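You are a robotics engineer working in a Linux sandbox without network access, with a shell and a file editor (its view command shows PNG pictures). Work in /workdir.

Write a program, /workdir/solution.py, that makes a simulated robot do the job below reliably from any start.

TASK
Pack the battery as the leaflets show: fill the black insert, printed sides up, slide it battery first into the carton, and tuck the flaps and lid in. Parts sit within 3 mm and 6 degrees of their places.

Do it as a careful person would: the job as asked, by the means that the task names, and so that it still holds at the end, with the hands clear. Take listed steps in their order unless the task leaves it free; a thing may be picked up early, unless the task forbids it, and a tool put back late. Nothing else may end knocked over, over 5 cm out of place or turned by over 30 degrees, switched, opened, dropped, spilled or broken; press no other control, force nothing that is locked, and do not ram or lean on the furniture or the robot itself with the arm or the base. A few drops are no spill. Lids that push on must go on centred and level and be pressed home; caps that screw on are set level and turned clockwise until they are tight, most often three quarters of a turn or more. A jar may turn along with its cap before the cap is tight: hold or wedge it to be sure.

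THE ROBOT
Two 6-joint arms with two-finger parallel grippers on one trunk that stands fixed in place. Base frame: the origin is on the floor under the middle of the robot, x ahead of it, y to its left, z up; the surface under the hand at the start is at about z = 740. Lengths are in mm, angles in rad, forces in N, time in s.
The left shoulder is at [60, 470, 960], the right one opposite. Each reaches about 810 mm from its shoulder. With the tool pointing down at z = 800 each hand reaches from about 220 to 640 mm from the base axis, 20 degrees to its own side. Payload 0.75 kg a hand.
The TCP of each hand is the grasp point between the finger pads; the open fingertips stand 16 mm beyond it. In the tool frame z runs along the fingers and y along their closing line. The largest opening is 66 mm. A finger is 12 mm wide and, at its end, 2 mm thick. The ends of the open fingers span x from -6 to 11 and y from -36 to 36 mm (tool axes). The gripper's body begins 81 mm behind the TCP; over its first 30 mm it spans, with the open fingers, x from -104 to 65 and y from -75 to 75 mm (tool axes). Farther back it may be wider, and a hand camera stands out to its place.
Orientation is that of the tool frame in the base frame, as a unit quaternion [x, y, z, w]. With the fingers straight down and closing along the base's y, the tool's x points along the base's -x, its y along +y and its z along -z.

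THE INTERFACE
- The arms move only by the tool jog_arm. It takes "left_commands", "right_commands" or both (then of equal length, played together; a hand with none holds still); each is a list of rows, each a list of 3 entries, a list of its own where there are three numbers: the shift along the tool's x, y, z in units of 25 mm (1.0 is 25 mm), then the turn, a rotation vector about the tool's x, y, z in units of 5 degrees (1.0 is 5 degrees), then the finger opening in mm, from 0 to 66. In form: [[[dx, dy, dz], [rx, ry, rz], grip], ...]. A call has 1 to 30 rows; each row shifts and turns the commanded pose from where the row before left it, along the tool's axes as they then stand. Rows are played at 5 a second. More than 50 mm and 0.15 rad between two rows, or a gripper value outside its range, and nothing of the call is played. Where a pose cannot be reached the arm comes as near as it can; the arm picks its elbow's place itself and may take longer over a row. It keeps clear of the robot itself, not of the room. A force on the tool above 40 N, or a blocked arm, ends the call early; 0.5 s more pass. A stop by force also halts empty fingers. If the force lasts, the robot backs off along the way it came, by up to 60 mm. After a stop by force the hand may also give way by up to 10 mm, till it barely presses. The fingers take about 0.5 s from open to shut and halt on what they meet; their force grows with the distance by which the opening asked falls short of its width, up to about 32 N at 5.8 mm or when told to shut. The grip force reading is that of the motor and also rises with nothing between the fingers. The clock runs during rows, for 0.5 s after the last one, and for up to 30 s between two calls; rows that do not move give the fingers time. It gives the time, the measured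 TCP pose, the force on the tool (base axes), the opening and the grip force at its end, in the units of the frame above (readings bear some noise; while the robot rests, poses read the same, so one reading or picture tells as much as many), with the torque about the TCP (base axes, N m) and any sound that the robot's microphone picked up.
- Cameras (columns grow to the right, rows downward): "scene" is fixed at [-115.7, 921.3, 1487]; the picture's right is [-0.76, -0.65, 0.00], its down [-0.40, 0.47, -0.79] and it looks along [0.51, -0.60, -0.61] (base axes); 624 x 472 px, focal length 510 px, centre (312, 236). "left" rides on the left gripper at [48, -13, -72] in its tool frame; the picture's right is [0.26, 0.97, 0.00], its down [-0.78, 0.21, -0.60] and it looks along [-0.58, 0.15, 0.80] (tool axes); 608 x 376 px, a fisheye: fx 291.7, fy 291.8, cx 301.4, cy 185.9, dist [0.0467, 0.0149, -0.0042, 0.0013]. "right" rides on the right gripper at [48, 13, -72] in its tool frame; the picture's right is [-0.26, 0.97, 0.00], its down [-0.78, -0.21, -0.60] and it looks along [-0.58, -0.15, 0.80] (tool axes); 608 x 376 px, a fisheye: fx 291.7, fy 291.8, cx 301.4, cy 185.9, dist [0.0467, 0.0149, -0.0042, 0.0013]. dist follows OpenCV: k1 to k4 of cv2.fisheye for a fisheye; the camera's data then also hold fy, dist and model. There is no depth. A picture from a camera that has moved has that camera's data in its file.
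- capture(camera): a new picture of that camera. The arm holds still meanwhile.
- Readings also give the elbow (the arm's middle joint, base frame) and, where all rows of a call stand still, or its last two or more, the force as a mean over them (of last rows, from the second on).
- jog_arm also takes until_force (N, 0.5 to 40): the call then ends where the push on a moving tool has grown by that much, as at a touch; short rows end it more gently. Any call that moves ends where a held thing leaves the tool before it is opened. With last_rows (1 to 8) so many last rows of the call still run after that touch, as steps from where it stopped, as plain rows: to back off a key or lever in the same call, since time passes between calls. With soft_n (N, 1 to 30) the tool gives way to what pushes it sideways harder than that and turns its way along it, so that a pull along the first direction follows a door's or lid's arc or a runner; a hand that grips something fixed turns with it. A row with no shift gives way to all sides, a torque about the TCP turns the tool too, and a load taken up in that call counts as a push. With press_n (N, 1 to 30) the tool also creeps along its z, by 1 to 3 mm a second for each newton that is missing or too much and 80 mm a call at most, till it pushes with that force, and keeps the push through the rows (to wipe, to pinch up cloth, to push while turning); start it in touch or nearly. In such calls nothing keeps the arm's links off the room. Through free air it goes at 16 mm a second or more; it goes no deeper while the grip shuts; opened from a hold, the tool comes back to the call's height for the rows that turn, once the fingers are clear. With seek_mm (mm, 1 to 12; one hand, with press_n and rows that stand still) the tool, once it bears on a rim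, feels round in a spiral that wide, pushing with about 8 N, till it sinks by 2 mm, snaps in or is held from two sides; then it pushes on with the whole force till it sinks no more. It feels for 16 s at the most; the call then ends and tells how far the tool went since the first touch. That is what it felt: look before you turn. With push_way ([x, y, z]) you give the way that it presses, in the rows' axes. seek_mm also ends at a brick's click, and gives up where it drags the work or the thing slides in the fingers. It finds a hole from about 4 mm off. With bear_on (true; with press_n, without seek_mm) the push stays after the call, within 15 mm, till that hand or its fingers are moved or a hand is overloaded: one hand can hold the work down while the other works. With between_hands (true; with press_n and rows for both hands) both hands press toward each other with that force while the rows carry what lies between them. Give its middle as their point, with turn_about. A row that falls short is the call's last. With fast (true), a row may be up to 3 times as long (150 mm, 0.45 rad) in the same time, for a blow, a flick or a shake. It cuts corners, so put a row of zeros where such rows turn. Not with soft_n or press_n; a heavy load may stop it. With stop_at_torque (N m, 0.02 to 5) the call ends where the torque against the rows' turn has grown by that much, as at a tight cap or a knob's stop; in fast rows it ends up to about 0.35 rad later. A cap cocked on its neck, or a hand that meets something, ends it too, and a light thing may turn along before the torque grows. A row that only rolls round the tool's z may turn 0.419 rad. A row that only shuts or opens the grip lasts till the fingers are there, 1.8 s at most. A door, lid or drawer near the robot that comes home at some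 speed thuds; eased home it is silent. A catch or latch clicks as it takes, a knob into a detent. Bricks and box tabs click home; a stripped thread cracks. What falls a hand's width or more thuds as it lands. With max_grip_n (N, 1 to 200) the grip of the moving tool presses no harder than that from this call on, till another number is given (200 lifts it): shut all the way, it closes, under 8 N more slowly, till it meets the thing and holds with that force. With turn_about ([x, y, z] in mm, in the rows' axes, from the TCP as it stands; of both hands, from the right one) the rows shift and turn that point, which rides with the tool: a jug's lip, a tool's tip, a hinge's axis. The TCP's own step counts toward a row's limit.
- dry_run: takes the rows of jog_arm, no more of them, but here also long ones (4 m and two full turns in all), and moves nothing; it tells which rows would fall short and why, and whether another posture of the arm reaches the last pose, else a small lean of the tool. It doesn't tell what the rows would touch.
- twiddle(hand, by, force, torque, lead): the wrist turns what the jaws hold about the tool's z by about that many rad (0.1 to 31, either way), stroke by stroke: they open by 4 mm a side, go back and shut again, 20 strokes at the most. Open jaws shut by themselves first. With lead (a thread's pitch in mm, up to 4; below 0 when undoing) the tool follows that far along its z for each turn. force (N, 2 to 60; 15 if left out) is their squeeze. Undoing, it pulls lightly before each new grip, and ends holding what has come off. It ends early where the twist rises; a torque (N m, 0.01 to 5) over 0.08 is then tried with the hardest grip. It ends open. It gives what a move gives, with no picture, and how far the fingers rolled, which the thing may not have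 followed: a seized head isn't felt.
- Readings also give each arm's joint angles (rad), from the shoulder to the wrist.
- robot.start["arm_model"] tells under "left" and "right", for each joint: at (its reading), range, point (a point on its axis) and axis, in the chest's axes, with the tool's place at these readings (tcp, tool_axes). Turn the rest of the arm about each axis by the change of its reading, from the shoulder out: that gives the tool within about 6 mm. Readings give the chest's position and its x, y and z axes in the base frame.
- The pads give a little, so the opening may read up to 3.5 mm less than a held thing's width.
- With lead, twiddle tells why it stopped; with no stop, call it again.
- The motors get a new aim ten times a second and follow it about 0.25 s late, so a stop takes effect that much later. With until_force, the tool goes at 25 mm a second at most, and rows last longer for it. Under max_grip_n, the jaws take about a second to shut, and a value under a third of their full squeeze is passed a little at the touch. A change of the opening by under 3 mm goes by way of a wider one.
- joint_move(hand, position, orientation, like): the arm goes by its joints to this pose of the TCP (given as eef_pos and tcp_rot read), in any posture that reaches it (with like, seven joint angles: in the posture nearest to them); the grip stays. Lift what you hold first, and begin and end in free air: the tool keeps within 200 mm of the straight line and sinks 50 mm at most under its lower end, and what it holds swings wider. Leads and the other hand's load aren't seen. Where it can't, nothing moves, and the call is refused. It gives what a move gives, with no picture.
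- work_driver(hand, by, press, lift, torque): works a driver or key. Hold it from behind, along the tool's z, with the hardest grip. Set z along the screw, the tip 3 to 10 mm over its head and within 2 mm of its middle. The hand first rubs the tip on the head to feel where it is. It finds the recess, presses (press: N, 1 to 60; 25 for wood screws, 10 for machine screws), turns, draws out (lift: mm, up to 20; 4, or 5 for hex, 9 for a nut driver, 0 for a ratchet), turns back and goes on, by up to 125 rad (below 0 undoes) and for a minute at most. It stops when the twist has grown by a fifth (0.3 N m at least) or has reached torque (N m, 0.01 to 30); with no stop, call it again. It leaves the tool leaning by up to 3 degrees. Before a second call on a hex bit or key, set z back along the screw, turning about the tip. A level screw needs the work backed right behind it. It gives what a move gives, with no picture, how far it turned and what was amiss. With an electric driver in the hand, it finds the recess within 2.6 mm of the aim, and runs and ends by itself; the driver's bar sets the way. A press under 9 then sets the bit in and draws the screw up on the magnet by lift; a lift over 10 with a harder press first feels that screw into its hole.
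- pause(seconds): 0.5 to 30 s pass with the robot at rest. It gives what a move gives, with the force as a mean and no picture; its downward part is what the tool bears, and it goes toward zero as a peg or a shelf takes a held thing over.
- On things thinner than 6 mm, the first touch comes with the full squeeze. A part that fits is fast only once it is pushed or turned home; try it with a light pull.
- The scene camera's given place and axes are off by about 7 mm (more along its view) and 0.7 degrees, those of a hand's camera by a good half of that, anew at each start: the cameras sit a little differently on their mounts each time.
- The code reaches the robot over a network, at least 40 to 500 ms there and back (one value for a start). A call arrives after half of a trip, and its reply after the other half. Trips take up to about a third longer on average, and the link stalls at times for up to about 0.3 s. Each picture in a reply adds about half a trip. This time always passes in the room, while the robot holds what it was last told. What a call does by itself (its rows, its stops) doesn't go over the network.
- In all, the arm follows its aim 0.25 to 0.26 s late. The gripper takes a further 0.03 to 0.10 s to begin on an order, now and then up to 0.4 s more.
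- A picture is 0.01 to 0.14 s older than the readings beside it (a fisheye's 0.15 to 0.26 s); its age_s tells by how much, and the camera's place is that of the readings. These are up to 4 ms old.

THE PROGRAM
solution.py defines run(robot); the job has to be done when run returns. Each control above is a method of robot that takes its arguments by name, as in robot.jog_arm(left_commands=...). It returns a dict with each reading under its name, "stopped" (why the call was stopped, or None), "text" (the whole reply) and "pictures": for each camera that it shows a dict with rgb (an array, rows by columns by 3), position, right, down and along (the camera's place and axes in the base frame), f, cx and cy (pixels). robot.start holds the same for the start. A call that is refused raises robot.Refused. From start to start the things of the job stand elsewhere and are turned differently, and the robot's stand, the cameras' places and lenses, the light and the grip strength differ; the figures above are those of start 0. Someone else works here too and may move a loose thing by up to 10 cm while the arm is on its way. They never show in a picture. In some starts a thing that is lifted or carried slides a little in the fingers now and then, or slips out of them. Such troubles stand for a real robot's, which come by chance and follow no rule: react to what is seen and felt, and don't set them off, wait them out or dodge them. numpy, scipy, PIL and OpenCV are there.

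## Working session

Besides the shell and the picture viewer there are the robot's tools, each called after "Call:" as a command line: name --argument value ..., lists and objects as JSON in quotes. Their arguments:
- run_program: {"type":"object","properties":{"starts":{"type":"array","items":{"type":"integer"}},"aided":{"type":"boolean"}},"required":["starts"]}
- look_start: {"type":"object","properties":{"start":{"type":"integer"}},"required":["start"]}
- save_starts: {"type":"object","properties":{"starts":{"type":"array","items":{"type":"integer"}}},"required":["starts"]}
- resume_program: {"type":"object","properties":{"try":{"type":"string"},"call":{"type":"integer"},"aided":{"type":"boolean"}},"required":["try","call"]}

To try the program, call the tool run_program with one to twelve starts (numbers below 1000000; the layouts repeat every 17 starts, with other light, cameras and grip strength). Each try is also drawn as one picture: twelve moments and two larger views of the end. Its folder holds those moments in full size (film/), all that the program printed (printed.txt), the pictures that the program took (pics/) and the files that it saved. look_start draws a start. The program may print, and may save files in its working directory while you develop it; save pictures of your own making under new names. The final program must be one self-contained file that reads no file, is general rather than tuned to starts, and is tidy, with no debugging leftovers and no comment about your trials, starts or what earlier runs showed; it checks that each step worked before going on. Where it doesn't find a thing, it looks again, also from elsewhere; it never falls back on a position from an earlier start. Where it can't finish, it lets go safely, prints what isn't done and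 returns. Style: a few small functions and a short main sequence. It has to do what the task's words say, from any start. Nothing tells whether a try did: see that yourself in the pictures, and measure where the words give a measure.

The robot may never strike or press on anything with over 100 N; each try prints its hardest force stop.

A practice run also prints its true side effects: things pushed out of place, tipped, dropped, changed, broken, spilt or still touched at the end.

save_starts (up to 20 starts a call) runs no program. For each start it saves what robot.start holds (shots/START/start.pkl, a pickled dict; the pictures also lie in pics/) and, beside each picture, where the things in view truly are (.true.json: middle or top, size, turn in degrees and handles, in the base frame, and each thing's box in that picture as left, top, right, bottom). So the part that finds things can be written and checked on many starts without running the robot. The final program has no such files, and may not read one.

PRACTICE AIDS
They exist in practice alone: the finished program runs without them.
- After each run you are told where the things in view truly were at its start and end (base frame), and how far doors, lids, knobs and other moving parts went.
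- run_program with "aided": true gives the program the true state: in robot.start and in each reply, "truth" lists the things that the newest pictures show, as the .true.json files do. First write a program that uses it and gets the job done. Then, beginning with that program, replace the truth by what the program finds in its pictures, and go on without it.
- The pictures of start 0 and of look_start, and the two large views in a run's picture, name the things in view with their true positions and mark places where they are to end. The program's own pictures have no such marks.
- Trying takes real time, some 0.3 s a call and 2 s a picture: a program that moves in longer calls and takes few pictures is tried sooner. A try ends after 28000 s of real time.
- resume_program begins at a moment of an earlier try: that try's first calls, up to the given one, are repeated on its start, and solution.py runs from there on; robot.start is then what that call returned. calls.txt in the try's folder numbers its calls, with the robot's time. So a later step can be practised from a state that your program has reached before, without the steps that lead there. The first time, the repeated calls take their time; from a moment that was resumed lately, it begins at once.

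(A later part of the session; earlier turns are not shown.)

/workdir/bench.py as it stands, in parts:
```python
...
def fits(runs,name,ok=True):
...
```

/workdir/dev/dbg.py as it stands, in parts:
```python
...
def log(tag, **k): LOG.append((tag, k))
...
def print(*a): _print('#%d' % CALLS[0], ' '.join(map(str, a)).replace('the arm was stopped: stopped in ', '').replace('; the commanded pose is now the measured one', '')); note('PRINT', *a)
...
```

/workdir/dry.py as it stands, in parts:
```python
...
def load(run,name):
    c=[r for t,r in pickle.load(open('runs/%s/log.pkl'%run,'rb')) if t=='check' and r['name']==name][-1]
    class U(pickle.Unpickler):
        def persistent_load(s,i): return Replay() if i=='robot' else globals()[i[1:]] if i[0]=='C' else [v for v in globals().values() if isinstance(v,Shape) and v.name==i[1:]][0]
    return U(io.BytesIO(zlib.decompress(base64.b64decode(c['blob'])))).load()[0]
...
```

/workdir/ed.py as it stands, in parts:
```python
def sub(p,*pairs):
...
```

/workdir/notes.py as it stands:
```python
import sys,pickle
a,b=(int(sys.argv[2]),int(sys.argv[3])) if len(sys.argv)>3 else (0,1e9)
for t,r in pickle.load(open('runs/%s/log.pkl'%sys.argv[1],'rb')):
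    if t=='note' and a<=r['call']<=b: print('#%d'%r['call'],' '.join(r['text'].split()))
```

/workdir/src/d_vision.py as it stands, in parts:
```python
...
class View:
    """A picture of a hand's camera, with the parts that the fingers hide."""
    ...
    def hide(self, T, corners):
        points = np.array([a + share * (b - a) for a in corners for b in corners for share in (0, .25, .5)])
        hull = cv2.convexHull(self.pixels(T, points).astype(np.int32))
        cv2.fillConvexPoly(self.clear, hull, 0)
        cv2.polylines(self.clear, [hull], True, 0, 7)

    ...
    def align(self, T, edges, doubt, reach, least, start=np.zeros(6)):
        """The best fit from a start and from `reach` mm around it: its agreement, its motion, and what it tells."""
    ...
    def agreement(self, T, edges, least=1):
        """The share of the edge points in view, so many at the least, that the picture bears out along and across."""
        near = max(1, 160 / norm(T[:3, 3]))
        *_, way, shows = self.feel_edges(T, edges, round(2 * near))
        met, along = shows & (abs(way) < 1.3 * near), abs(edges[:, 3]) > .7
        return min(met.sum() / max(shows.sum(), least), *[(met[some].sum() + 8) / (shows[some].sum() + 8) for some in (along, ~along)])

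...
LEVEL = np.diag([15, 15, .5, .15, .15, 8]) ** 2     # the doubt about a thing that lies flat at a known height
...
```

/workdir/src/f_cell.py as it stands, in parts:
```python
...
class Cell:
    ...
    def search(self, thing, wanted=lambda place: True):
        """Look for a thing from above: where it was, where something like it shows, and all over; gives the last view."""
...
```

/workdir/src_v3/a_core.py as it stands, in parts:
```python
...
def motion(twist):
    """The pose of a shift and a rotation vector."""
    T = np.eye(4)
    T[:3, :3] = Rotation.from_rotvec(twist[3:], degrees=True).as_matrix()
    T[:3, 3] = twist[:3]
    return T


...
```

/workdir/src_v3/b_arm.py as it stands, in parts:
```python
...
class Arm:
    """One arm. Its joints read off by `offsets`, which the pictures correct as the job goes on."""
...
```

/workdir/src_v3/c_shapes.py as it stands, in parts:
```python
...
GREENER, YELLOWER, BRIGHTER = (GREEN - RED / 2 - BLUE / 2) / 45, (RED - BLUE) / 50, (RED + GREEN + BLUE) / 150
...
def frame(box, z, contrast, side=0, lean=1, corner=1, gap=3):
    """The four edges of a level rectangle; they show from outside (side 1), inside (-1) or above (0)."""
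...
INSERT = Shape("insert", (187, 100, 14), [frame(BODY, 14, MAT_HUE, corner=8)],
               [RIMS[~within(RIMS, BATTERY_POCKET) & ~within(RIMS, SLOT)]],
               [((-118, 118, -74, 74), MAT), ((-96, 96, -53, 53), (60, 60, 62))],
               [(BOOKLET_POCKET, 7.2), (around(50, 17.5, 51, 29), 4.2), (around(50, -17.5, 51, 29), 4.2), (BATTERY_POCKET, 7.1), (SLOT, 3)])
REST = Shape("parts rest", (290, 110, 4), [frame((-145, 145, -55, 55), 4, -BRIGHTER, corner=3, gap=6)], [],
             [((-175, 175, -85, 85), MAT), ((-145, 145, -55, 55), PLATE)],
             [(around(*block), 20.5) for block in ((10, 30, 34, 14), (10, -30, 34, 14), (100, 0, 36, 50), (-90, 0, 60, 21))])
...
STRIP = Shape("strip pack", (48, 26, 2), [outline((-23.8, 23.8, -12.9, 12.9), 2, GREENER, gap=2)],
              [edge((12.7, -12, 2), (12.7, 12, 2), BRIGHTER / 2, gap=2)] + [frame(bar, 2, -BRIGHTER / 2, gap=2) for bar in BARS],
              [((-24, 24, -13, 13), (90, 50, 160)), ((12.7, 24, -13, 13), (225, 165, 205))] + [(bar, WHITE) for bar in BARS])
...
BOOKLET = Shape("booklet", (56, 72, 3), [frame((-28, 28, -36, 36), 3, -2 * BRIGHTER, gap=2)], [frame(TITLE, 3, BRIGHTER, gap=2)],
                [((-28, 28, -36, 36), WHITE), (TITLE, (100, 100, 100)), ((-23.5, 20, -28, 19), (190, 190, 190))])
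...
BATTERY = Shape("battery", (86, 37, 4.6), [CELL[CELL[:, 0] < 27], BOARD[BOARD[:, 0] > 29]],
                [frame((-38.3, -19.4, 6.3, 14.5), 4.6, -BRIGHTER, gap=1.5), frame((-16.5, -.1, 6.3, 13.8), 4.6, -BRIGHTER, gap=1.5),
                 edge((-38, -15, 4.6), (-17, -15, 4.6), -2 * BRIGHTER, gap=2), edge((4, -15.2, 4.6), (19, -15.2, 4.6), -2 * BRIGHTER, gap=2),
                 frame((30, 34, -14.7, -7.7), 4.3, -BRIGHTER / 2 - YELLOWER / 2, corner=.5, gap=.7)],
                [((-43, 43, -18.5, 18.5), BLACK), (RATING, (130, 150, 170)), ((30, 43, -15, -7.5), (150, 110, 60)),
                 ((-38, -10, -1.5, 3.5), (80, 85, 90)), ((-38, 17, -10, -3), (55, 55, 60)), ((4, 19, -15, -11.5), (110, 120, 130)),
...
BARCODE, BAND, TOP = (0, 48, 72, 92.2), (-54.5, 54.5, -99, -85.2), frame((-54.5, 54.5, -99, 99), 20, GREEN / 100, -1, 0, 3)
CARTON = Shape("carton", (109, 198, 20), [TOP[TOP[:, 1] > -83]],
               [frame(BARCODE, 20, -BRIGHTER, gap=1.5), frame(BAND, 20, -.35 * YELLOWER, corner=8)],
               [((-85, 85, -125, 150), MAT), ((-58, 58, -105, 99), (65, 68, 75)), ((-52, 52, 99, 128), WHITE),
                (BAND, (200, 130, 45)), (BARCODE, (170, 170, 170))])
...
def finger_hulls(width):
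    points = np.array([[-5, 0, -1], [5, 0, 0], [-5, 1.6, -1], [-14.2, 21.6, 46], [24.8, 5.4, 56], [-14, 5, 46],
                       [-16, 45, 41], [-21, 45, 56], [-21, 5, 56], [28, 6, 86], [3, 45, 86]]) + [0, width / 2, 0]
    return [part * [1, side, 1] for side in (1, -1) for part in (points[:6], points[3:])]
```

```bash
cd /workdir && cat src/c_shapes.py src/d_vision.py; cat dev/dbg.py dev/z1.py; cat build.py
```

```text
# ---------------------------------------------------------------- what the things look like

RED, GREEN, BLUE, MAT_HUE = np.eye(4)               # the layers of a picture in which edges are sought
GREENER, YELLOWER, BRIGHTER = (GREEN - RED / 2 - BLUE / 2) / 45, (RED - BLUE) / 50, (RED + GREEN + BLUE) / 150
MAT, PLATE, WHITE, BLACK = (60, 135, 75), (185, 188, 188), (225, 225, 225), (35, 35, 38)


def edge(a, b, contrast, facing=(0, 0, 1), gap=3):
    """Points along an edge. To its right, the colour grows along `contrast`; it shows toward `facing`."""
    a, b = np.array(a, float), np.array(b, float)
    count = max(2, int(norm(b - a) / gap))
    return np.array([np.r_[a + share * (b - a), (b - a) / norm(b - a), contrast, facing]
                     for share in (np.arange(count) + .5) / count])


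def frame(box, z, contrast, side=0, lean=1, corner=1, gap=3):
    """The four edges of a level rectangle; they show from outside (side 1), inside (-1) or above (0)."""
    x0, x1, y0, y1 = box
    corners = np.array([[x0, y0, z], [x1, y0, z], [x1, y1, z], [x0, y1, z]], float)
    edges = []
    for a, b in zip(corners, np.roll(corners, -1, 0)):
        along = (b - a) / norm(b - a)
        facing = side * np.cross(along, [0, 0, 1]) + [0, 0, lean]
        edges.append(edge(a + corner * along, b - corner * along, contrast, facing, gap))
    return np.vstack(edges)


def outline(box, height, contrast, corner=1, gap=3):
    """A block's silhouette: its far upper and its near lower edges."""
    return np.vstack([frame(box, height, contrast, -1, 0, corner, gap), frame(box, 0, contrast, 1, 0, corner, gap)])


def within(points, box):
    return ((points[..., :2] > box[::2]) & (points[..., :2] < box[1::2])).all(-1)


def around(x, y, length, width):
    return x - length / 2, x + length / 2, y - width / 2, y + width / 2


class Shape:
    """A kind of thing: its size, outline and marks, a rough drawing to search for, and where its top is higher or lower."""

    def __init__(self, name, size, border, marks, drawing, relief=(), dark=False):
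        self.name, self.size, self.drawing = name, np.array(size), drawing
        self.marks, self.edges = np.vstack(marks or border), np.vstack(border + marks)
        self.on_black = self.marks if dark else self.edges
        self.corners = np.array(list(itertools.product((-.5, .5), (-.5, .5), (0, 1)))) * size
        self.relief = [(around(0, 0, *size[:2]), size[2]), *relief]

    def top(self, points, margin=.8):
        """The height of the top at points, or near them if it is higher there."""
        heights = np.full(len(points), -99.)
        for box, height in self.relief:
            heights[within(points, box + np.array([-1, 1, -1, 1]) * (margin if height >= self.size[2] else -margin))] = height
        return heights


BOOKLET_POCKET, BATTERY_POCKET, SLOT = (20.6, 79.4, -37.7, 37.7), (-84.4, 4, -20.1, 20.1), (-53.6, -26.8, -40.8, 40.8)
RIMS = np.vstack([frame(box, 14, 3 * BRIGHTER, -1, -.2) for box in (BOOKLET_POCKET, BATTERY_POCKET, SLOT)])
BODY = -93.5, 93.5, -50, 50
INSERT = Shape("insert", (187, 100, 14), [frame(BODY, 14, MAT_HUE, corner=8)],
               [RIMS[~within(RIMS, BATTERY_POCKET) & ~within(RIMS, SLOT)]],
               [((-118, 118, -74, 74), MAT), ((-96, 96, -53, 53), (60, 60, 62))],
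               [(BOOKLET_POCKET, 7.2), (around(50, 17.5, 51, 29), 4.2), (around(50, -17.5, 51, 29), 4.2), (BATTERY_POCKET, 7.1), (SLOT, 3)])
REST = Shape("parts rest", (290, 110, 4), [frame((-145, 145, -55, 55), 4, -BRIGHTER, corner=3, gap=6)], [],
             [((-175, 175, -85, 85), MAT), ((-145, 145, -55, 55), PLATE)],
             [(around(*block), 20.5) for block in ((10, 30, 34, 14), (10, -30, 34, 14), (100, 0, 36, 50), (-90, 0, 60, 21))])
BARS = [(-21.3, 10.7, -9.9, -2.6), (-21.3, 10.7, 2.6, 9.9)]
STRIP = Shape("strip pack", (48, 26, 2), [outline((-23.8, 23.8, -12.9, 12.9), 2, GREENER, gap=2)],
              [edge((12.7, -12, 2), (12.7, 12, 2), BRIGHTER / 2, gap=2)] + [frame(bar, 2, -BRIGHTER / 2, gap=2) for bar in BARS],
              [((-24, 24, -13, 13), (90, 50, 160)), ((12.7, 24, -13, 13), (225, 165, 205))] + [(bar, WHITE) for bar in BARS])
TITLE = (-19.1, 18.6, 22.8, 31.3)
BOOKLET = Shape("booklet", (56, 72, 3), [frame((-28, 28, -36, 36), 3, -2 * BRIGHTER, gap=2)], [frame(TITLE, 3, BRIGHTER, gap=2)],
                [((-28, 28, -36, 36), WHITE), (TITLE, (100, 100, 100)), ((-23.5, 20, -28, 19), (190, 190, 190))])
RATING = -38.4, -.2, 6.3, 14.4
CELL, BOARD = outline((-42.5, 45, -18.2, 18.2), 4.6, BRIGHTER, gap=2), outline((0, 42.5, -17.8, 17.8), 3.4, BRIGHTER, gap=2)
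BATTERY = Shape("battery", (86, 37, 4.6), [CELL[CELL[:, 0] < 27], BOARD[BOARD[:, 0] > 29]],
                [frame((-38.3, -19.4, 6.3, 14.5), 4.6, -BRIGHTER, gap=1.5), frame((-16.5, -.1, 6.3, 13.8), 4.6, -BRIGHTER, gap=1.5),
                 edge((-38, -15, 4.6), (-17, -15, 4.6), -2 * BRIGHTER, gap=2), edge((4, -15.2, 4.6), (19, -15.2, 4.6), -2 * BRIGHTER, gap=2),
                 frame((30, 34, -14.7, -7.7), 4.3, -BRIGHTER / 2 - YELLOWER / 2, corner=.5, gap=.7)],
                [((-43, 43, -18.5, 18.5), BLACK), (RATING, (130, 150, 170)), ((30, 43, -15, -7.5), (150, 110, 60)),
                 ((-38, -10, -1.5, 3.5), (80, 85, 90)), ((-38, 17, -10, -3), (55, 55, 60)), ((4, 19, -15, -11.5), (110, 120, 130)),
                 ((-38, -17, -15, -12), (80, 80, 85))], [((29, 45, -20, 20), 3.4)], dark=True)
BARCODE, BAND, TOP = (0, 48, 72, 92.2), (-54.5, 54.5, -99, -85.2), frame((-54.5, 54.5, -99, 99), 20, GREEN / 100, -1, 0, 3)
CARTON = Shape("carton", (109, 198, 20), [TOP[TOP[:, 1] > -83]],
               [frame(BARCODE, 20, -BRIGHTER, gap=1.5), frame(BAND, 20, -.35 * YELLOWER, corner=8)],
               [((-85, 85, -125, 150), MAT), ((-58, 58, -105, 99), (65, 68, 75)), ((-52, 52, 99, 128), WHITE),
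                (BAND, (200, 130, 45)), (BARCODE, (170, 170, 170))])


def finger_edges(width):
    """The edges of the fingers that stand out against the table, in the hand's frame."""
    edges = []
    for side in (1, -1):
        tip, heel, back, knuckle, root = (np.array(
            [[-4.8, 0, -.5], [4.8, 0, .3], [-4.8, 1.54, -.75], [-14.2, 21.6, 46], [24.8, 5.45, 56]])
            + [0, width / 2, 0]) * [1, side, 1]
        for a, b, first, last in ((tip, heel, .1, .9), (back, knuckle, .6, .03), (heel, root, .03, .8)):
            edges.append(edge(a + first * (b - a), a + last * (b - a), side * GREEN / 50, gap=1.6))
    return np.vstack(edges)


def finger_hulls(width):
    points = np.array([[-5, 0, -1], [5, 0, 0], [-5, 1.6, -1], [-14.2, 21.6, 46], [24.8, 5.4, 56], [-14, 5, 46],
                       [-16, 45, 41], [-21, 45, 56], [-21, 5, 56], [28, 6, 86], [3, 45, 86]]) + [0, width / 2, 0]
    return [part * [1, side, 1] for side in (1, -1) for part in (points[:6], points[3:])]


# ---------------------------------------------------------------- seeing

class View:
    """A picture of a hand's camera, with the parts that the fingers hide."""

    def __init__(self, arm, picture):
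        self.arm, self.lens = arm, picture
        self.rgb = cv2.GaussianBlur(picture["rgb"].astype(np.float32), (0, 0), .7)
        self.layers = np.dstack([self.rgb, tones(self.rgb)[..., 1]]).astype(np.float32)
        self.light = cv2.GaussianBlur(255 * (picture["rgb"] / 255) ** 2.2, (0, 0), .7).astype(np.float32)
        self.clear = np.zeros(self.rgb.shape[:2], np.uint8)
        self.clear[4:-4, 4:-4] = 1

    @property
    def pose(self):
        return self.arm.pose @ self.arm.camera

    def pixels(self, T, points):
        """Where points show that are given in a frame T, which is given in the camera's."""
        points, lens = apply(T, points), self.lens
        out = np.hypot(points[..., 0], points[..., 1]) + 1e-9
        angle = np.arctan2(out, points[..., 2])
        bent = angle * np.polyval([*lens["dist"][::-1], 1], angle**2)
        return points[..., :2] * (bent / out)[..., None] * [lens["f"], lens["fy"]] + [lens["cx"], lens["cy"]]

    def hide(self, T, corners):
        points = np.array([a + share * (b - a) for a in corners for b in corners for share in (0, .25, .5)])
        hull = cv2.convexHull(self.pixels(T, points).astype(np.int32))
        cv2.fillConvexPoly(self.clear, hull, 0)
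        cv2.polylines(self.clear, [hull], True, 0, 7)

    def sample(self, image, pixels):
        pixels = pixels.astype(np.float32)
        return cv2.remap(image, pixels[..., 0], pixels[..., 1], cv2.INTER_LINEAR)

    def colours(self, frame, points):
        """The colours at points that are given in a frame."""
        return self.sample(self.rgb, self.pixels(inv(self.pose) @ frame, points))

    def feel_edges(self, T, edges, radius):
        """Search across each edge point: gives its pixel, its normal, the way to the edge, and whether it shows."""
        points, along, contrast, facing = np.split(edges, [3, 6, 10], axis=1)
        at = self.pixels(T, points)
        normal = (self.pixels(T, points + .1 * along) - at)[:, ::-1] * [-1, 1]
        normal /= norm(normal, axis=1, keepdims=True)
        steps = np.arange(-radius - 1, radius + 1.1, .5)
        line = at[:, None] + steps[:, None] * normal[:, None]
        clear = self.sample(self.clear, line)
        layers, light = (np.gradient(self.sample(image, line), .5, axis=1) * clear[..., None] for image in (self.layers, self.light))
        slope, fine = (layers * contrast[:, None]).sum(2), (light * contrast[:, None, :3]).sum(2)
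        by_hue = contrast[:, 3] > 0
        slope[by_hue] += (layers[by_hue] @ BRIGHTER / 2).clip(0)
        fine[by_hue] = norm(layers[by_hue, :, :3], axis=2)
        best = (np.minimum(slope, .3 + .1 * slope) * (1 - .4 * (steps / radius)**2)).argmax(1)
        way, peak = steps[best], slope[np.arange(len(at)), best]
        for _ in range(3):
            weight = fine.clip(0)**2 * np.exp(-(steps - way[:, None])**2 / 3) + 1e-9
            way = weight @ steps / weight.sum(1)
        shows = (((inv(T)[:3, 3] - points) * facing).sum(1) > 0) & (clear[:, len(steps) // 2] > 0)
        return at, normal, np.where(peak > .06, way, 99), shows

    def descend(self, T, edges, doubt, radius, twist):
        """Fit a pose to the edges within so many pixels: gives the motion to it and how well that is known."""
        for radius in [*np.geomspace(radius, 2, 6).round(), 2]:
            at, normal, way, shows = self.feel_edges(T @ motion(twist), edges, radius)
            slopes = np.array([((self.pixels(T @ motion(twist + step), edges[:, :3]) - at) * normal).sum(1) * 100
                               for step in np.eye(6) / 100]).T
            step = np.zeros(6)
            for spread in np.geomspace(radius / 2, max(radius / 6, .6), 6):
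                weight = shows / (1 + ((way - slopes @ step) / spread)**2)**2 / max(1, spread)**2
                known = slopes.T @ (slopes * weight[:, None])
                step = np.linalg.solve(known + inv(doubt), slopes.T @ (weight * way) - inv(doubt) @ twist)
            twist = twist + step
        return twist, known

    def align(self, T, edges, doubt, reach, least, start=np.zeros(6)):
        """The best fit from a start and from `reach` mm around it: its agreement, its motion, and what it tells."""
        fits, expected = [], min(least, self.feel_edges(T @ motion(start), edges, 2)[3].sum())
        for x, y, share in ((0, 0, .1), (0, 0, 1), (0, 0, .4), (1, 0, .7), (-1, 0, .7), (0, 1, .7), (0, -1, .7)):
            radius = 2 + share * reach * 290 / norm(T[:3, 3])
            twist, known = self.descend(T, edges, doubt, radius, start + [x * reach, y * reach, 0, 0, 0, 0])
            fits.append((self.agreement(T @ motion(twist), edges, max(expected, least / 2)), twist, known))
            if fits[-1][0] > .93:
                break
        _, twist, known = max(fits, key=lambda fit: fit[0])
        return self.agreement(T @ motion(twist), edges, least), twist, known

    def agreement(self, T, edges, least=1):
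        """The share of the edge points in view, so many at the least, that the picture bears out along and across."""
        near = max(1, 160 / norm(T[:3, 3]))
        *_, way, shows = self.feel_edges(T, edges, round(2 * near))
        met, along = shows & (abs(way) < 1.3 * near), abs(edges[:, 3]) > .7
        return min(met.sum() / max(shows.sum(), least), *[(met[some].sum() + 8) / (shows[some].sum() + 8) for some in (along, ~along)])

    def share(self, T, shape, margin=0):
        """How much of a thing's top, and of a margin around it, is in clear view."""
        top = (grid(3, 1 / 6) + [0, 0, 1]) * (shape.size + [2 * margin, 2 * margin, 0])
        return self.sample(self.clear, self.pixels(T, top)).mean()

    def candidates(self, shape, middle, reach, count=6):
        """The poses within reach of a place at which the picture, seen from above, is most like the shape's drawing."""
        scale = max(shape.size) / 32
        half = int(max(np.hypot(box[1], box[3]) for box, _ in shape.drawing) / scale) + 2
        span, yaws = int(reach / scale), np.arange(0, 360, 6)
        pixels = self.pixels(inv(self.pose) @ pose(*middle + [0, 0, shape.size[2]]), grid(half + span, scale))
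        image, clear = tones(self.sample(self.rgb, pixels)), self.sample(self.clear, pixels)[..., None]
        scores = np.array([likeness(image, clear, shape, apply(pose(yaw=-yaw), grid(half, scale))) for yaw in yaws])
        found = []
        while scores.max() > .4 and len(found) < count:
            turn, row, column = np.unravel_index(scores.argmax(), scores.shape)
            found.append(pose(*middle + grid(span, scale)[row, column], yaw=yaws[turn]))
            scores[abs((yaws - yaws[turn] + 180) % 360 - 180) < 120, max(row - 8, 0):row + 9, max(column - 8, 0):column + 9] = 0
        return found


def grid(half, scale):
    steps = np.arange(-half, half + 1) * scale
    return np.dstack([*np.meshgrid(steps, steps), np.zeros((len(steps), len(steps)))])


def tones(rgb):
    """Brightness and two hues, of which a shadow changes only the first."""
    return np.log(np.add(rgb, 15) / 115) @ np.array([[1 / 3, -1.5, 1], [1 / 3, 3, 0], [1 / 3, -1.5, -1]])


def likeness(image, clear, shape, points):
    """The correlation of a shape's drawing with an image at each place, over the image's clear parts."""
    def total(a, b):
        return fftconvolve(a.astype(np.float32), b[::-1, ::-1].astype(np.float32), "valid", axes=(0, 1))

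    def spread(squares, sums):
        return (squares - sums**2 / count).sum(2).clip(0) + .002 * count[..., 0]

    paint, inside = np.zeros(points.shape), np.zeros((*points.shape[:2], 1))
    for box, colour in shape.drawing:
        paint[within(points, box)], inside[within(points, box)] = tones(colour), 1
    image, count = image * clear, total(clear, inside).clip(0) + 1
    seen, drawn = total(image, inside), total(clear, paint)
    shared = (total(image, paint) - seen * drawn / count).sum(2) * np.sqrt(count[..., 0] / inside.sum())
    return shared / np.sqrt(spread(total(image**2, inside), seen) * spread(total(clear, paint**2), drawn))


LEVEL = np.diag([15, 15, .5, .15, .15, 8]) ** 2     # the doubt about a thing that lies flat at a known height
ASTRAY = np.diag([15, 15, 8, 8, 8, 8]) ** 2         # about one that fell or was moved
TIPPED = np.diag([5, 2, 2, .4, 4, 1.5]) ** 2        # and about the insert as it hangs out of the carton


class Thing:
    """A thing of the job. Its `home` is where it last lay flat, a part's `seat` its place in the insert."""

    def __init__(self, shape, place, seat=None):
        self.shape, self.pose, self.home, self.seat = shape, place, place, seat
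        self.doubt, self.lost, self.seated, self.grips_tried = LEVEL, False, False, []

    def lose(self):
        self.doubt, self.lost, self.seated = ASTRAY, True, False

    def correct(self, change):
        self.pose = self.pose @ motion(change)


class Belief:
    """A Kalman filter over the arms' joint offsets and the poses of the things that lie still."""

    def __init__(self, arms):
        """At first the hands may be turned by some degrees from their readings, but shifted by little."""
        self.members, self.doubt = [], np.zeros((0, 0))
        for arm in arms:
            usual = shoulder(arm.side) @ pose(420, 0, -150)
            shift = jacobian(arm.side, joints(arm.side, usual), usual @ TCP)[:3]
            self.forget(arm, inv(np.eye(6) / .05**2 + shift.T @ shift / 5**2))

    def rows(self, member):
        return np.eye(len(self.doubt))[6 * self.members.index(member):][:6]

    def forget(self, member, doubt):
        if member not in self.members:
            self.members.append(member)
            self.doubt = np.pad(self.doubt, (0, 6))
        rows = self.rows(member)
        others = np.eye(len(self.doubt)) - rows.T @ rows
        self.doubt = others @ self.doubt @ others + rows.T @ doubt @ rows

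    def age(self, arm):
        """The offsets hold less well the farther the arm has gone since its last picture."""
        rows = self.rows(arm)
        self.doubt += rows.T @ rows * (.0007**2 + .0001**2 * arm.travel)
        arm.travel = 0

    def link(self, arm, thing):
        """How the thing's pose, as the arm's camera sees it, hangs on the filter's state."""
        return self.rows(thing) - jacobian(arm.side, arm.q + arm.offsets, thing.pose) @ self.rows(arm)

    def spread(self, arm, place):
        """The doubt that the arm's offsets cast on a pose that its camera sees."""
        slopes = jacobian(arm.side, arm.q + arm.offsets, place) @ self.rows(arm)
        return slopes @ self.doubt @ slopes.T

    def take_in(self, view, thing, twist, known, sure):
        """Correct the arm and the things by a fit. One far from what was expected counts only if it is sure."""
        for moved in (False, True):
            link = self.link(view.arm, thing)
            noise = inv(known + 1e-4 * np.eye(6)) + np.diag([.1, .1, .15, .08, .08, .05])**2
            weight = inv(link @ self.doubt @ link.T + noise)
            if moved or twist @ weight @ twist < 25:
                break
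            if not sure:
                return False
            self.forget(thing, thing.doubt)
        gain = self.doubt @ link.T @ weight
        self.doubt = self.doubt - gain @ link @ self.doubt
        for member, change in zip(self.members, (gain @ twist).reshape(-1, 6)):
            member.correct(change)
        return True




# ================= development hooks
import pickle as _pickle, time as _time
np.set_printoptions(precision=2, suppress=True, linewidth=200)
LOG = []
def log(tag, **k): LOG.append((tag, k))
def dump(): _pickle.dump(LOG, open('log.pkl', 'wb'))
_follow = Arm.follow
def _f(self, path, *a, **k):
    q0 = self.q; trim = self.trim.copy()
    try: _follow(self, path, *a, **k)
    finally: log('follow', side=self.side, q0=q0, path=np.array(path)[-3:], n=len(path), aim=self.aim, q=self.q, trim=trim, free=(a[0] if a else k.get('free', True)), load=self.load is not None, call=CALLS[0])
Arm.follow = _f
CALLS = [0]; TRUTH = {}; LAST = {}
class Spy:
    def __init__(s, robot):
        s.r = robot; s.start = robot.start; s.Refused = robot.Refused; s.take(robot.start)
    def take(s, r):
        seen = {}
        for t in r.get('truth') or []: seen.setdefault(t['name'], []).append(t)
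        TRUTH.update(seen); LAST['r'] = r
    def __getattr__(s, name):
        def call(**k):
            CALLS[0] += 1
            r = getattr(s.r, name)(**k); s.take(r)
            if name != 'capture':
                extra = [l for l in r['text'].split('\n') if 'reach' in l or not any(l.startswith(w) for w in ('time', 'left', 'right', 'chest', 'stop'))]
                if extra or r['stopped']: note(name, (r['stopped'] or '')[:75], extra)
                log('call', name=name, call=CALLS[0], text=r['text'])
            return r
        return call
def snap(arm, tag=''):
    r = arm.robot.capture(camera=arm.side)
    log('pic', what=tag, side=arm.side, picture=r['pictures'][arm.side], q=arm.q, width=arm.width, truth=r.get('truth'), call=CALLS[0], offsets=arm.offsets)


import base64 as _b64, zlib as _zl, io as _io
RESUME = None
class _P(_pickle.Pickler):
    def persistent_id(s, o):
        if isinstance(o, Spy): return 'robot'
        if isinstance(o, Shape): return 'S' + o.name
        for n in ('LEVEL', 'ASTRAY', 'TIPPED'):
            if o is globals()[n]: return 'C' + n
        if isinstance(o, type) and o.__name__ in ('Cell', 'Arm', 'Thing', 'Belief', 'Job'): return 'C' + o.__name__
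def checkpoint(tag, *state):
    f = _io.BytesIO(); _P(f).dump(state); log('check', name=tag, call=CALLS[0], blob=_b64.b64encode(_zl.compress(f.getvalue())).decode()); print('checkpoint', tag, CALLS[0])
def restore(robot):
    class U(_pickle.Unpickler):
        def persistent_load(s, i):
            return robot if i == 'robot' else globals()[i[1:]] if i[0] == 'C' else [v for v in globals().values() if isinstance(v, Shape) and v.name == i[1:]][0]
    CALLS[0] = RESUME[0]
    return U(_io.BytesIO(_zl.decompress(_b64.b64decode(RESUME[1])))).load()
def guarded(f):
    def run(robot):
        try: f(Spy(robot))
        finally: dump()
    return run
_look = Cell.look
def _l(self, arm, *a, **k):
    v = _look(self, arm, *a, **k)
    log('pic', what=TAG[0], side=arm.side, picture=v.lens, q=arm.q, width=arm.width, truth=LAST['r'].get('truth'), call=CALLS[0], offsets=arm.offsets, camera=arm.camera, hand=arm.pose)
    return v
Cell.look = _l; TAG = ['']
def angles():
    T = LAST['r'].get('truth') or []
    f = lambda n: ' '.join('%.0f' % t['now'] for t in sorted([t for t in T if t['name'] == n], key=lambda t: t['pivot'][0]))
    return 'flaps %s lid %s tongue %s' % (f('dust flap'), f('carton lid'), f('tuck tongue'))

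NAMES = {'insert': 'pocket insert', 'parts rest': 'parts rest', 'strip pack': 'adhesive strip pack', 'booklet': 'warranty booklet', 'battery': 'replacement battery', 'carton': 'open battery carton'}
NOTES = []
def note(*a):
    s = ' '.join(str(v) for v in a); log('note', text=s, call=CALLS[0])
    if VERBOSE: print('#%d' % CALLS[0], s)
VERBOSE = False
def eul(T): return np.r_[T[:3, 3], Rotation.from_matrix(T[:3, :3]).as_euler('xyz', degrees=True)]
_align = View.align
def _a(self, T, edges, *a):
    r = _align(self, T, edges, *a); LAST['T'] = T @ motion(r[1])
    *_, way, shows = self.feel_edges(LAST['T'], edges, 2); LAST['fit'] = (r[1], r[0], (shows & (abs(way) < 1.3)).sum(), shows.sum()); return r
View.align = _a
_track = Cell.track
def _t(self, view, thing, *a, **k):
    ok = _track(self, view, thing, *a, **k); f = LAST['fit']
    if f[3] > 20: note('track', view.arm.side[0], thing.shape.name, ok, '%.2f %d/%d' % f[1:], f[0])
    log('fit', call=CALLS[0], shape=thing.shape.name, T=LAST['T'], ok=ok)
    return ok
Cell.track = _t
_hold = Cell.check_hold
def _h(self, arm, *a):
    try: return _hold(self, arm, *a)
    finally:
        f = LAST['fit']; log('fit', call=CALLS[0], shape=arm.load.shape.name, T=LAST['T'], ok=True)
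        note('hold', arm.load.shape.name, 'w %.1f' % arm.width, '%.2f %d/%d' % f[1:], f[0], 'hand', eul(inv(arm.hold)))
Cell.check_hold = _h
_grasp = Cell.grasp
def _gr(self, thing, *a):
    TAG[0] = thing.shape.name[:3]; arm = _grasp(self, thing, *a)
    note('GRASP', arm.side, thing.shape.name, 'level' if thing.doubt is LEVEL else 'astray', eul(thing.pose), 'grip', eul(thing.grips_tried[-1]), 'got', eul(inv(arm.hold))[:3]); return arm
Cell.grasp = _gr
_adopt = Cell.adopt
def _ad(self, view, thing, place):
    r = _adopt(self, view, thing, place)
    if thing.lost: note('ADOPT', thing.shape.name, r, eul(place), '->', eul(thing.pose), 'level' if thing.doubt is LEVEL else 'astray')
    return r
Cell.adopt = _ad
_letgo = Cell.let_go
def _lg(self):
    _letgo(self); N['trouble'] = N.get('trouble', 0) + 1; checkpoint_quiet('trouble%d' % N['trouble'], self)
Cell.let_go = _lg; N = {}
_fill = fill
def fill(cell, part): checkpoint_quiet('fill%d' % cell.parts.index(part), cell); _fill(cell, part)
_start = bring_to_mouth
def bring_to_mouth(cell): checkpoint_quiet('start_insert', cell); return _start(cell)
_tail = take_tail
def take_tail(cell): checkpoint_quiet('take_tail', cell); return _tail(cell)
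_settle = Arm.settle
def _s(self, target, *a, **k):
    n = CALLS[0]; _settle(self, target, *a, **k); note('settle', CALLS[0] - n, (self.pose - target)[:3, 3], between(target, self.pose)[3:])
Arm.settle = _s
_fingers = Arm.fingers
def _g(self, *a, **k):
    p = self.pose; _fingers(self, *a, **k); note('fingers', a, 'w %.1f' % self.width, (self.pose - p)[:3, 3], 'F', LAST['r'].get(self.side + '_grasp_force'))
Arm.fingers = _g
_persist = persist
def persist(cell, step, tries):
    TAG[0] = step.__name__[:5]; checkpoint_quiet(step.__name__, cell)
    return _persist(cell, step, tries)
def checkpoint_quiet(tag, *state):
    f = _io.BytesIO(); _P(f).dump(state); log('check', name=tag, call=CALLS[0], blob=_b64.b64encode(_zl.compress(f.getvalue())).decode())
_misfit = lies_in_pocket
def lies_in_pocket(cell, view, part):
    r = _misfit(cell, view, part); note('misfit', part.shape.name, r, LAST['fit'][0], '%.2f %d/%d' % LAST['fit'][1:]); log('fit', call=CALLS[0], shape=part.shape.name, T=LAST['T'], ok=r); return r
_band = white_band
def white_band(cell):
    r = _band(cell); note('band', r); return r
_slide = slide_in
def slide_in(cell, arm, depth):
    n = CALLS[0]; r = _slide(cell, arm, depth); note('slide', depth, CALLS[0] - n, eul(inv(entry(cell.carton, depth, 2.4)) @ arm.pose @ arm.hold)); return r
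_print = print
def print(*a): _print('#%d' % CALLS[0], ' '.join(map(str, a)).replace('the arm was stopped: stopped in ', '').replace('; the commanded pose is now the measured one', '')); note('PRINT', *a)
def truth(robot, tag=''):
    T = robot.capture(camera='scene')['truth'] + robot.capture(camera='left')['truth']
    d = {t['name']: t for t in T}
    _print(tag, *['%s %s y%s t%s z%s' % (n.split()[-1], d[n]['centre'], d[n]['yaw'], d[n]['tilt'], d[n]['foot_top_z']) for n in ('pocket insert', 'open battery carton') if n in d])
def contents(robot, tag=''):
    T = robot.capture(camera='scene')['truth'] + robot.capture(camera='left')['truth']
    T = list({(t['name'], tuple(t['centre'])): t for t in T if t['name'] in ('pocket insert', 'adhesive strip pack', 'warranty booklet', 'replacement battery')}.values())
    i = [t for t in T if t['name'] == 'pocket insert'][0]; P = inv(pose(*i['centre'][:2], i['centre'][2] - 7, yaw=i['yaw']))
    _print(tag, 'insert', i['centre'], i['yaw'], i['tilt'], *['| %s %s y%d t%d' % (t['name'].split()[1][:4], apply(P, t['centre']).round(), t['yaw'] - i['yaw'], t['tilt']) for t in T if t is not i])
run = guarded(run)
# build.py main.py [run checkpoint]  -> solution.py with hooks;  build.py final -> clean program
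import sys,glob,pickle
s=''.join(open(f).read() for f in sorted(glob.glob('src/*.py')))
if sys.argv[1]!='final':
    s+=open('dev/dbg.py').read()
    if len(sys.argv)>2:
        c=[r for t,r in pickle.load(open('runs/%s/log.pkl'%sys.argv[2],'rb')) if t=='check' and r['name']==sys.argv[3]][-1]
        s+='RESUME = (%d, "%s")\n'%(c['call'],c['blob']);print('resume at call',c['call'])
    s+=open('dev/'+sys.argv[1]).read()
open('solution.py','w').write(s.rstrip()+'\n');compile(s,'solution.py','exec')
```

```bash
cd /workdir && python3 notes.py 046_start19 245 300 | cut -c1-220; echo; python3 notes.py 046_start17 205 240 | cut -c1-220; cat sf.py
```

```text
#245 track l carton True 0.97 154/157 [ 0.76 -2.03 0.44 -0.17 0.09 0.03]
#247 jog_arm ['heard: thud']
#250 track l carton True 1.00 117/117 [-0.74 1.09 -0.14 0.02 0.03 0.01]
#252 track l carton True 0.86 171/199 [ 2. 6.61 0.27 -0.7 -0.45 1.05]
#256 jog_arm ['heard: thud']
#259 track l carton True 0.95 109/112 [-2.22 -6.73 0.82 0.11 0.15 -1.05]
#259 band (np.float64(-19.25), np.float64(-11.0))
#262 fingers (66,) w 65.6 [ 0.39 -0.28 1.21] F 0.1
#262 PRINT Trying again: the lid is not tucked in
#264 track l carton True 0.84 168/199 [ 3. 6.6 -0.52 -0.24 -0.42 1.15]
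#271 track l carton True 1.00 113/113 [-2.89 -6.49 0.43 0.09 0.12 -1.12]
#271 band (np.float64(-19.25), np.float64(-10.5))
#274 fingers (66,) w 65.9 [ 0.07 -1.1 0.85] F 0.0
#274 PRINT Trying again: the lid is not tucked in
#276 track l carton True 0.81 206/250 [ 2.24 6.77 -0.2 -0.02 -0.3 0.99]
#283 track l carton True 0.95 109/112 [-2.76 -6.69 0.63 0.1 0.17 -0.82]
#283 band (np.float64(-19.0), np.float64(-10.25))
#286 fingers (66,) w 65.6 [0.19 0.76 0.07] F 0.1
#286 PRINT Trying again: the lid is not tucked in
#288 track l carton True 0.83 227/250 [ 2.46 1.52 -1.14 0.93 0.19 0.05]
#292 jog_arm ['heard: thud, thud']
#295 track l carton True 1.00 116/116 [-1.98 -1.44 -0.27 -0.01 0.03 -0.31]
#295 band (np.float64(-5.5), np.float64(-0.25))
#296 PRINT The battery is packed.

#206 jog_arm ['heard: thud']
#209 track l carton True 1.00 110/110 [ 0.56 -0.36 -0.02 0.03 -0.02 0.23]
#211 track l carton True 0.87 182/209 [ 1.5 7.59 1.7 -0.72 -0.36 0.62]
#215 jog_arm ['heard: thud']
#218 track l carton True 1.00 79/79 [-2.12 -7.51 -0.23 0.01 -0.01 -0.42]
#218 band (np.float64(-20.0), np.float64(-11.75))
#221 fingers (66,) w 66.2 [ 0.6 -0.31 1.42] F 0.0
#221 PRINT Trying again: the lid is not tucked in
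#223 track l carton True 0.92 203/211 [ 1.8 1.08 -1.06 0.77 -0.06 0.34]
#227 jog_arm ['heard: thud, thud, thud, thud']
#230 track l carton True 0.93 107/111 [-0.76 -0.8 -0.44 0. -0.04 -0.36]
#230 band (np.float64(-5.75), np.float64(-0.25))
#231 PRINT The battery is packed.
# sf.py run:call ... : pictures with the last fit of each shape
from off import *
import sys
SH={s.name:s for s in (INSERT,REST,STRIP,BOOKLET,BATTERY,CARTON)};ims=[];s=1
for a in sys.argv[1:]:
    if ':' not in a: s=float(a);continue
    run,n=a.split(':');run=run.replace('_','_start');n=int(n);L=pickle.load(open('runs/%s/log.pkl'%run,'rb'))
    r=[r for t,r in L if t=='pic' and r['call']<=n][-1];n=r['call']
    arm=Arm(Rb,r['side']);arm.camera=r['camera'];v=View(arm,r['picture'])
    for h in finger_hulls(r['width']): v.hide(inv(arm.camera),h)
    im=cv2.resize((255*(r['picture']['rgb']/255.)**.7).astype(np.uint8),None,fx=s,fy=s,interpolation=cv2.INTER_CUBIC)
    for f in {f['shape']:f for t,f in L if t=='fit' and f['call']==n}.values(): draw(v,f['T'],SH[f['shape']].edges,im,s)
    cv2.putText(im,'%s #%d'%(run,n),(3,14),0,.5,(255,255,0));ims.append(im)
save(tile(ims,max(1,int(2/s+.3))))
```

```bash
cd /workdir && python3 sf.py 046_19:252 046_19:288 046_17:211 046_17:223 1.3
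```

```text
(no output)
```

View /workdir/v/a.png

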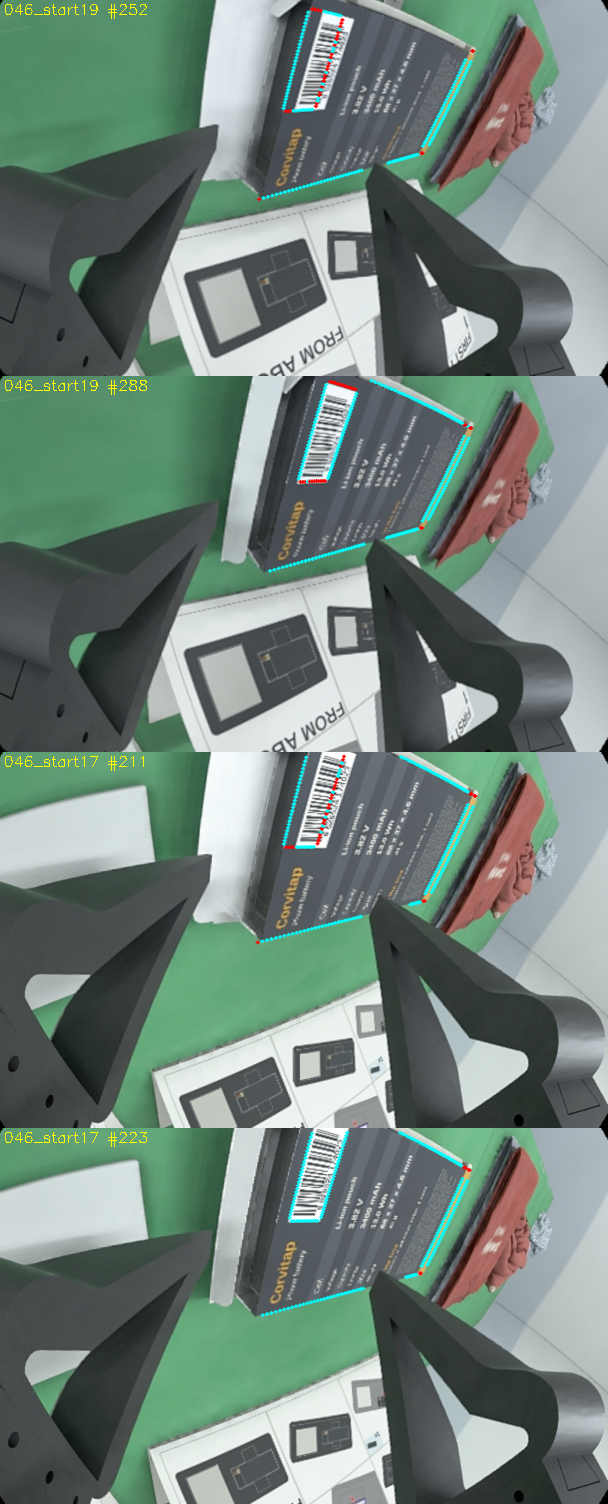

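```bash
cd /workdir && cp -r src src_v4 && cat off.py | head -40; cat ed.py; ls runs | tail -40 | tr '\n' ' '; cat notes.py
```

```text
# offline helpers
from tools import pickle,save,tile,zoom,plot
import glob
for f in('a_core','b_arm','c_shapes','d_vision'): exec(open('src/%s.py'%f).read())
np.set_printoptions(precision=2,suppress=True,linewidth=200)
class Rb: start=pickle.load(open('/workdir/shots/0/start.pkl','rb'))
def pics(run): return [r for t,r in pickle.load(open('runs/%s/log.pkl'%run,'rb')) if t=='pic']
def mount(arm,view):
    T=inv(arm.camera);tw,known,met,shown=view.align(T,finger_edges(arm.width),arm.camera_doubt,min(24,2+8*arm.camera_doubt[0,0]**.5))
    if met>.5*shown: arm.camera=inv(T@motion(tw));arm.camera_doubt=inv(inv(arm.camera_doubt)+known)
    return tw,met,shown
def mkview(arm,r,cal=False):
    if hasattr(arm,'last'): arm.travel+=norm(between(links(arm.side,arm.last)[-1],links(arm.side,r['q'])[-1])*[1,1,1,3,3,3])
    arm.last=arm.q=r['q'];arm.width=r['width'];v=View(arm,r['picture'])
    if cal: v.cal=mount(arm,v)
    for h in finger_hulls(arm.width): v.hide(inv(arm.camera),h)
    return v
NAMES={'insert':'pocket insert','parts rest':'parts rest','strip pack':'adhesive strip pack','booklet':'warranty booklet','battery':'replacement battery','carton':'open battery carton'}
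def truths(P):
    T={}
    for r in P:
        for t in r['truth'] or []:
            if 'yaw' in t and not any(norm(u[:2,3]-t['centre'][:2])<3 for u in T.get(t['name'],[])): T.setdefault(t['name'],[]).append(pose(*t['centre'][:2],740 if t['name']=='parts rest' else t['foot_top_z'][0],yaw=t['yaw']))
    return T
def draw(view,T,edges,im=None,s=2):
    if im is None: im=cv2.resize(view.lens['rgb'],None,fx=s,fy=s,interpolation=cv2.INTER_CUBIC)
    at,n,way,shows=view.feel_edges(T,edges,2)
    for a,w in zip(at[shows],way[shows]): cv2.circle(im,tuple(((a+.5)*s*8-4).astype(int)),10,(0,255,255) if abs(w)<1 else (255,0,0),-1,cv2.LINE_AA,3)
    return im
for f in sorted(glob.glob('src/[e-z]_*.py')): exec(open(f).read())
class Replay(Rb):
    def capture(s,camera): return {'pictures':{camera:s.r['picture']}}
def relook(cell,r):
    arm=getattr(cell,r['side']);cell.robot.r=r
    if hasattr(arm,'last'): arm.travel+=norm(between(links(arm.side,arm.last)[-1],links(arm.side,r['q'])[-1])*[1,1,1,3,3,3])
    arm.last=arm.q=r['q'];arm.width=r['width'];return cell.look(arm)
Replay.joint_move=lambda s,**k: Rb.start
def sub(p,*pairs):
    s=open(p).read()
    for a,b in zip(pairs[::2],pairs[1::2]):
        if isinstance(a,tuple):
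            i=s.index(a[0]);j=s.index(a[1],i) if a[1] else len(s);s=s[:i]+b+s[j:]
        else:
            assert a in s,a
            s=s.replace(a,b)
    open(p,'w').write(s)
031_start15 031_start16 031_start3 031_start7 031_start8 031_start9 032_start10 032_start11 032_start13 032_start14 032_start15 032_start3 032_start4 032_start8 033_start13 034_start3 035_start8 036_start11 036_start13 036_start14 036_start3 036_start4 036_start8 037_start4 038_start14 039_start3 040_start8 041_start8 042_start8 043_start8 044_start8 045_start8 046_start17 046_start18 046_start19 046_start22 046_start23 046_start24 046_start26 046_start29 import sys,pickle
a,b=(int(sys.argv[2]),int(sys.argv[3])) if len(sys.argv)>3 else (0,1e9)
for t,r in pickle.load(open('runs/%s/log.pkl'%sys.argv[1],'rb')):
    if t=='note' and a<=r['call']<=b: print('#%d'%r['call'],' '.join(r['text'].split()))
```

```bash
cd /workdir && python3 - <<'E'
from ed import sub
sub('src/d_vision.py',
('        """The best fit from a start and from','        fits, expected'),
'        """The best fit from a start and from `reach` mm around it, a near one first: its agreement, its motion, and what it tells."""\n',
'''            fits.append((self.agreement(T @ motion(twist), edges, max(expected, least / 2)), twist, known))
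            if fits[-1][0] > .93:''',
'''            fits.append((self.agreement(T @ motion(twist), edges, max(expected, least / 2)) - norm((twist - start)[:3]) / 80, twist, known))
            if fits[-1][0] > .9:''')
sub('src/c_shapes.py','frame(BARCODE, 20, -BRIGHTER, gap=1.5)','frame(BARCODE, 20, -BRIGHTER / 3, gap=1.5)')
E
cat > t40.py <<'E'
# rerun logged tracks with the present code
from off import *
import sys,re,glob
SH={s.name:s for s in (INSERT,REST,STRIP,BOOKLET,BATTERY,CARTON)}
want=sys.argv[1].split(',')
for d in sorted(sum([glob.glob('runs/%s_*'%a) for a in sys.argv[2:]],[])):
    L=pickle.load(open(d+'/log.pkl','rb'));pic=None;last=None;n=0;ch=[]
    for t,r in L:
        if t=='pic': pic=r
        if t=='note' and r['text'].startswith('track'): last=r['text']
        elif t=='fit' and last:
            txt,last=last,None
            if r['shape'] not in want or 'camera' not in pic: continue
            tw=np.array([float(x) for x in re.search(r'\[(.*)\]',txt).group(1).split()]);fit=float(re.search(r'(\d\.\d\d) \d+/',txt).group(1))
            T=r['T']@inv(motion(tw));arm=Arm(Rb,pic['side']);arm.camera=pic['camera'];v=View(arm,pic['picture'])
            for h in finger_hulls(pic['width']): v.hide(inv(arm.camera),h)
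            sh=SH[r['shape']];doubt=LEVEL+np.diag([1,1,1,.5,.5,.5])**2
            f,t2,_=v.align(T,sh.edges,doubt,12 if sh is CARTON else 8,45);n+=1
            if fit>.55 and (norm((t2-tw)[:3])>1.5 or f<fit-.1): print(d[5:],r['call'],r['shape'],r['ok'],fit,tw[:3],'->','%.2f'%f,t2[:3])
    print(d,n)
E
python3 t40.py carton 046 036 | cut -c1-150
```

```text
036_start11 7 carton True 0.9 [0.   0.   4.24] -> 0.80 [0.33 0.54 2.66]
runs/036_start11 11
runs/036_start13 17
036_start14 3 carton True 0.94 [ 0.01  0.01 13.68] -> 0.51 [ 9.86 -2.44  1.33]
036_start14 220 carton False 0.74 [ 9.54  2.92 -5.48] -> 0.68 [ 0.99  1.88 -1.92]
036_start14 230 carton False 0.68 [ 6.85  2.32 -3.89] -> 1.00 [-0.88  0.09 -1.97]
036_start14 240 carton False 0.71 [ 6.12  1.63 -2.87] -> 0.98 [-0.54 -0.81 -1.49]
runs/036_start14 19
036_start3 3 carton True 0.97 [  0.03   0.02 -12.66] -> 0.54 [-6.29  0.86 -0.22]
036_start3 6 carton True 0.88 [-23.82  10.55   5.36] -> 0.24 [-5.38  8.42  0.31]
036_start3 202 carton False 0.6 [-12.15  -0.44  -0.11] -> 0.77 [ 0.31  0.6  -0.02]
runs/036_start3 15
036_start4 20 carton False 0.58 [  0.5  -14.98  -0.67] -> 0.53 [-0.41  0.65 -0.4 ]
036_start4 307 carton True 1.0 [-21.53   6.17   3.87] -> 0.39 [-3.92  0.87  0.21]
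036_start4 312 carton True 0.81 [-9.4   0.11 -1.11] -> 1.00 [-8.56 -7.11 -0.23]
036_start4 315 carton False 0.8 [ 1.19 -7.09  0.78] -> 0.77 [ 0.97 -0.85  1.37]
036_start4 329 carton True 0.79 [-3.48 -3.64  0.02] -> 1.00 [ -2.54 -10.51   0.42]
036_start4 335 carton False 0.8 [-1.27 -7.36 -1.  ] -> 0.75 [-1.42 -0.92 -0.21]
036_start4 335 carton False 0.8 [-1.27 -7.36 -1.  ] -> 0.75 [-1.41 -0.92 -0.21]
runs/036_start4 36
runs/036_start8 12
046_start17 211 carton True 0.87 [1.5  7.59 1.7 ] -> 0.93 [1.63 1.42 1.1 ]
runs/046_start17 18
046_start18 17 carton True 0.96 [ 0.   -0.    9.53] -> 0.69 [0.4  0.84 6.99]
046_start18 410 carton True 0.73 [-1.13  0.01  0.18] -> 0.99 [-0.52  2.28  0.73]
runs/046_start18 31
046_start19 229 carton True 0.96 [-1.76 -2.35  0.89] -> 0.97 [-1.33  0.38  1.27]
046_start19 252 carton True 0.86 [2.   6.61 0.27] -> 0.85 [ 2.04  1.05 -0.02]
046_start19 264 carton True 0.84 [ 3.    6.6  -0.52] -> 0.83 [ 3.08  1.12 -0.85]
046_start19 276 carton True 0.81 [ 2.24  6.77 -0.2 ] -> 0.85 [ 2.37  1.14 -0.6 ]
runs/046_start19 22
046_start22 3 carton True 0.97 [-0.  -0.  -6.1] -> 0.82 [-0.82 -0.48 -4.25]
runs/046_start22 20
046_start23 267 carton False 0.62 [-0.08 -8.73  0.41] -> 0.55 [0.01 0.82 0.53]
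runs/046_start23 44
runs/046_start24 17
046_start26 11 carton True 0.75 [ 0.07 -0.01  7.99] -> 0.80 [ 3.44 -0.4   1.03]
046_start26 240 carton True 0.91 [-1.78 -7.86  0.05] -> 0.97 [-0.82  0.4   0.76]
runs/046_start26 18
046_start29 8 carton True 1.0 [-15.44   1.05   2.48] -> 1.00 [-15.1    0.18   0.78]
runs/046_start29 18
```

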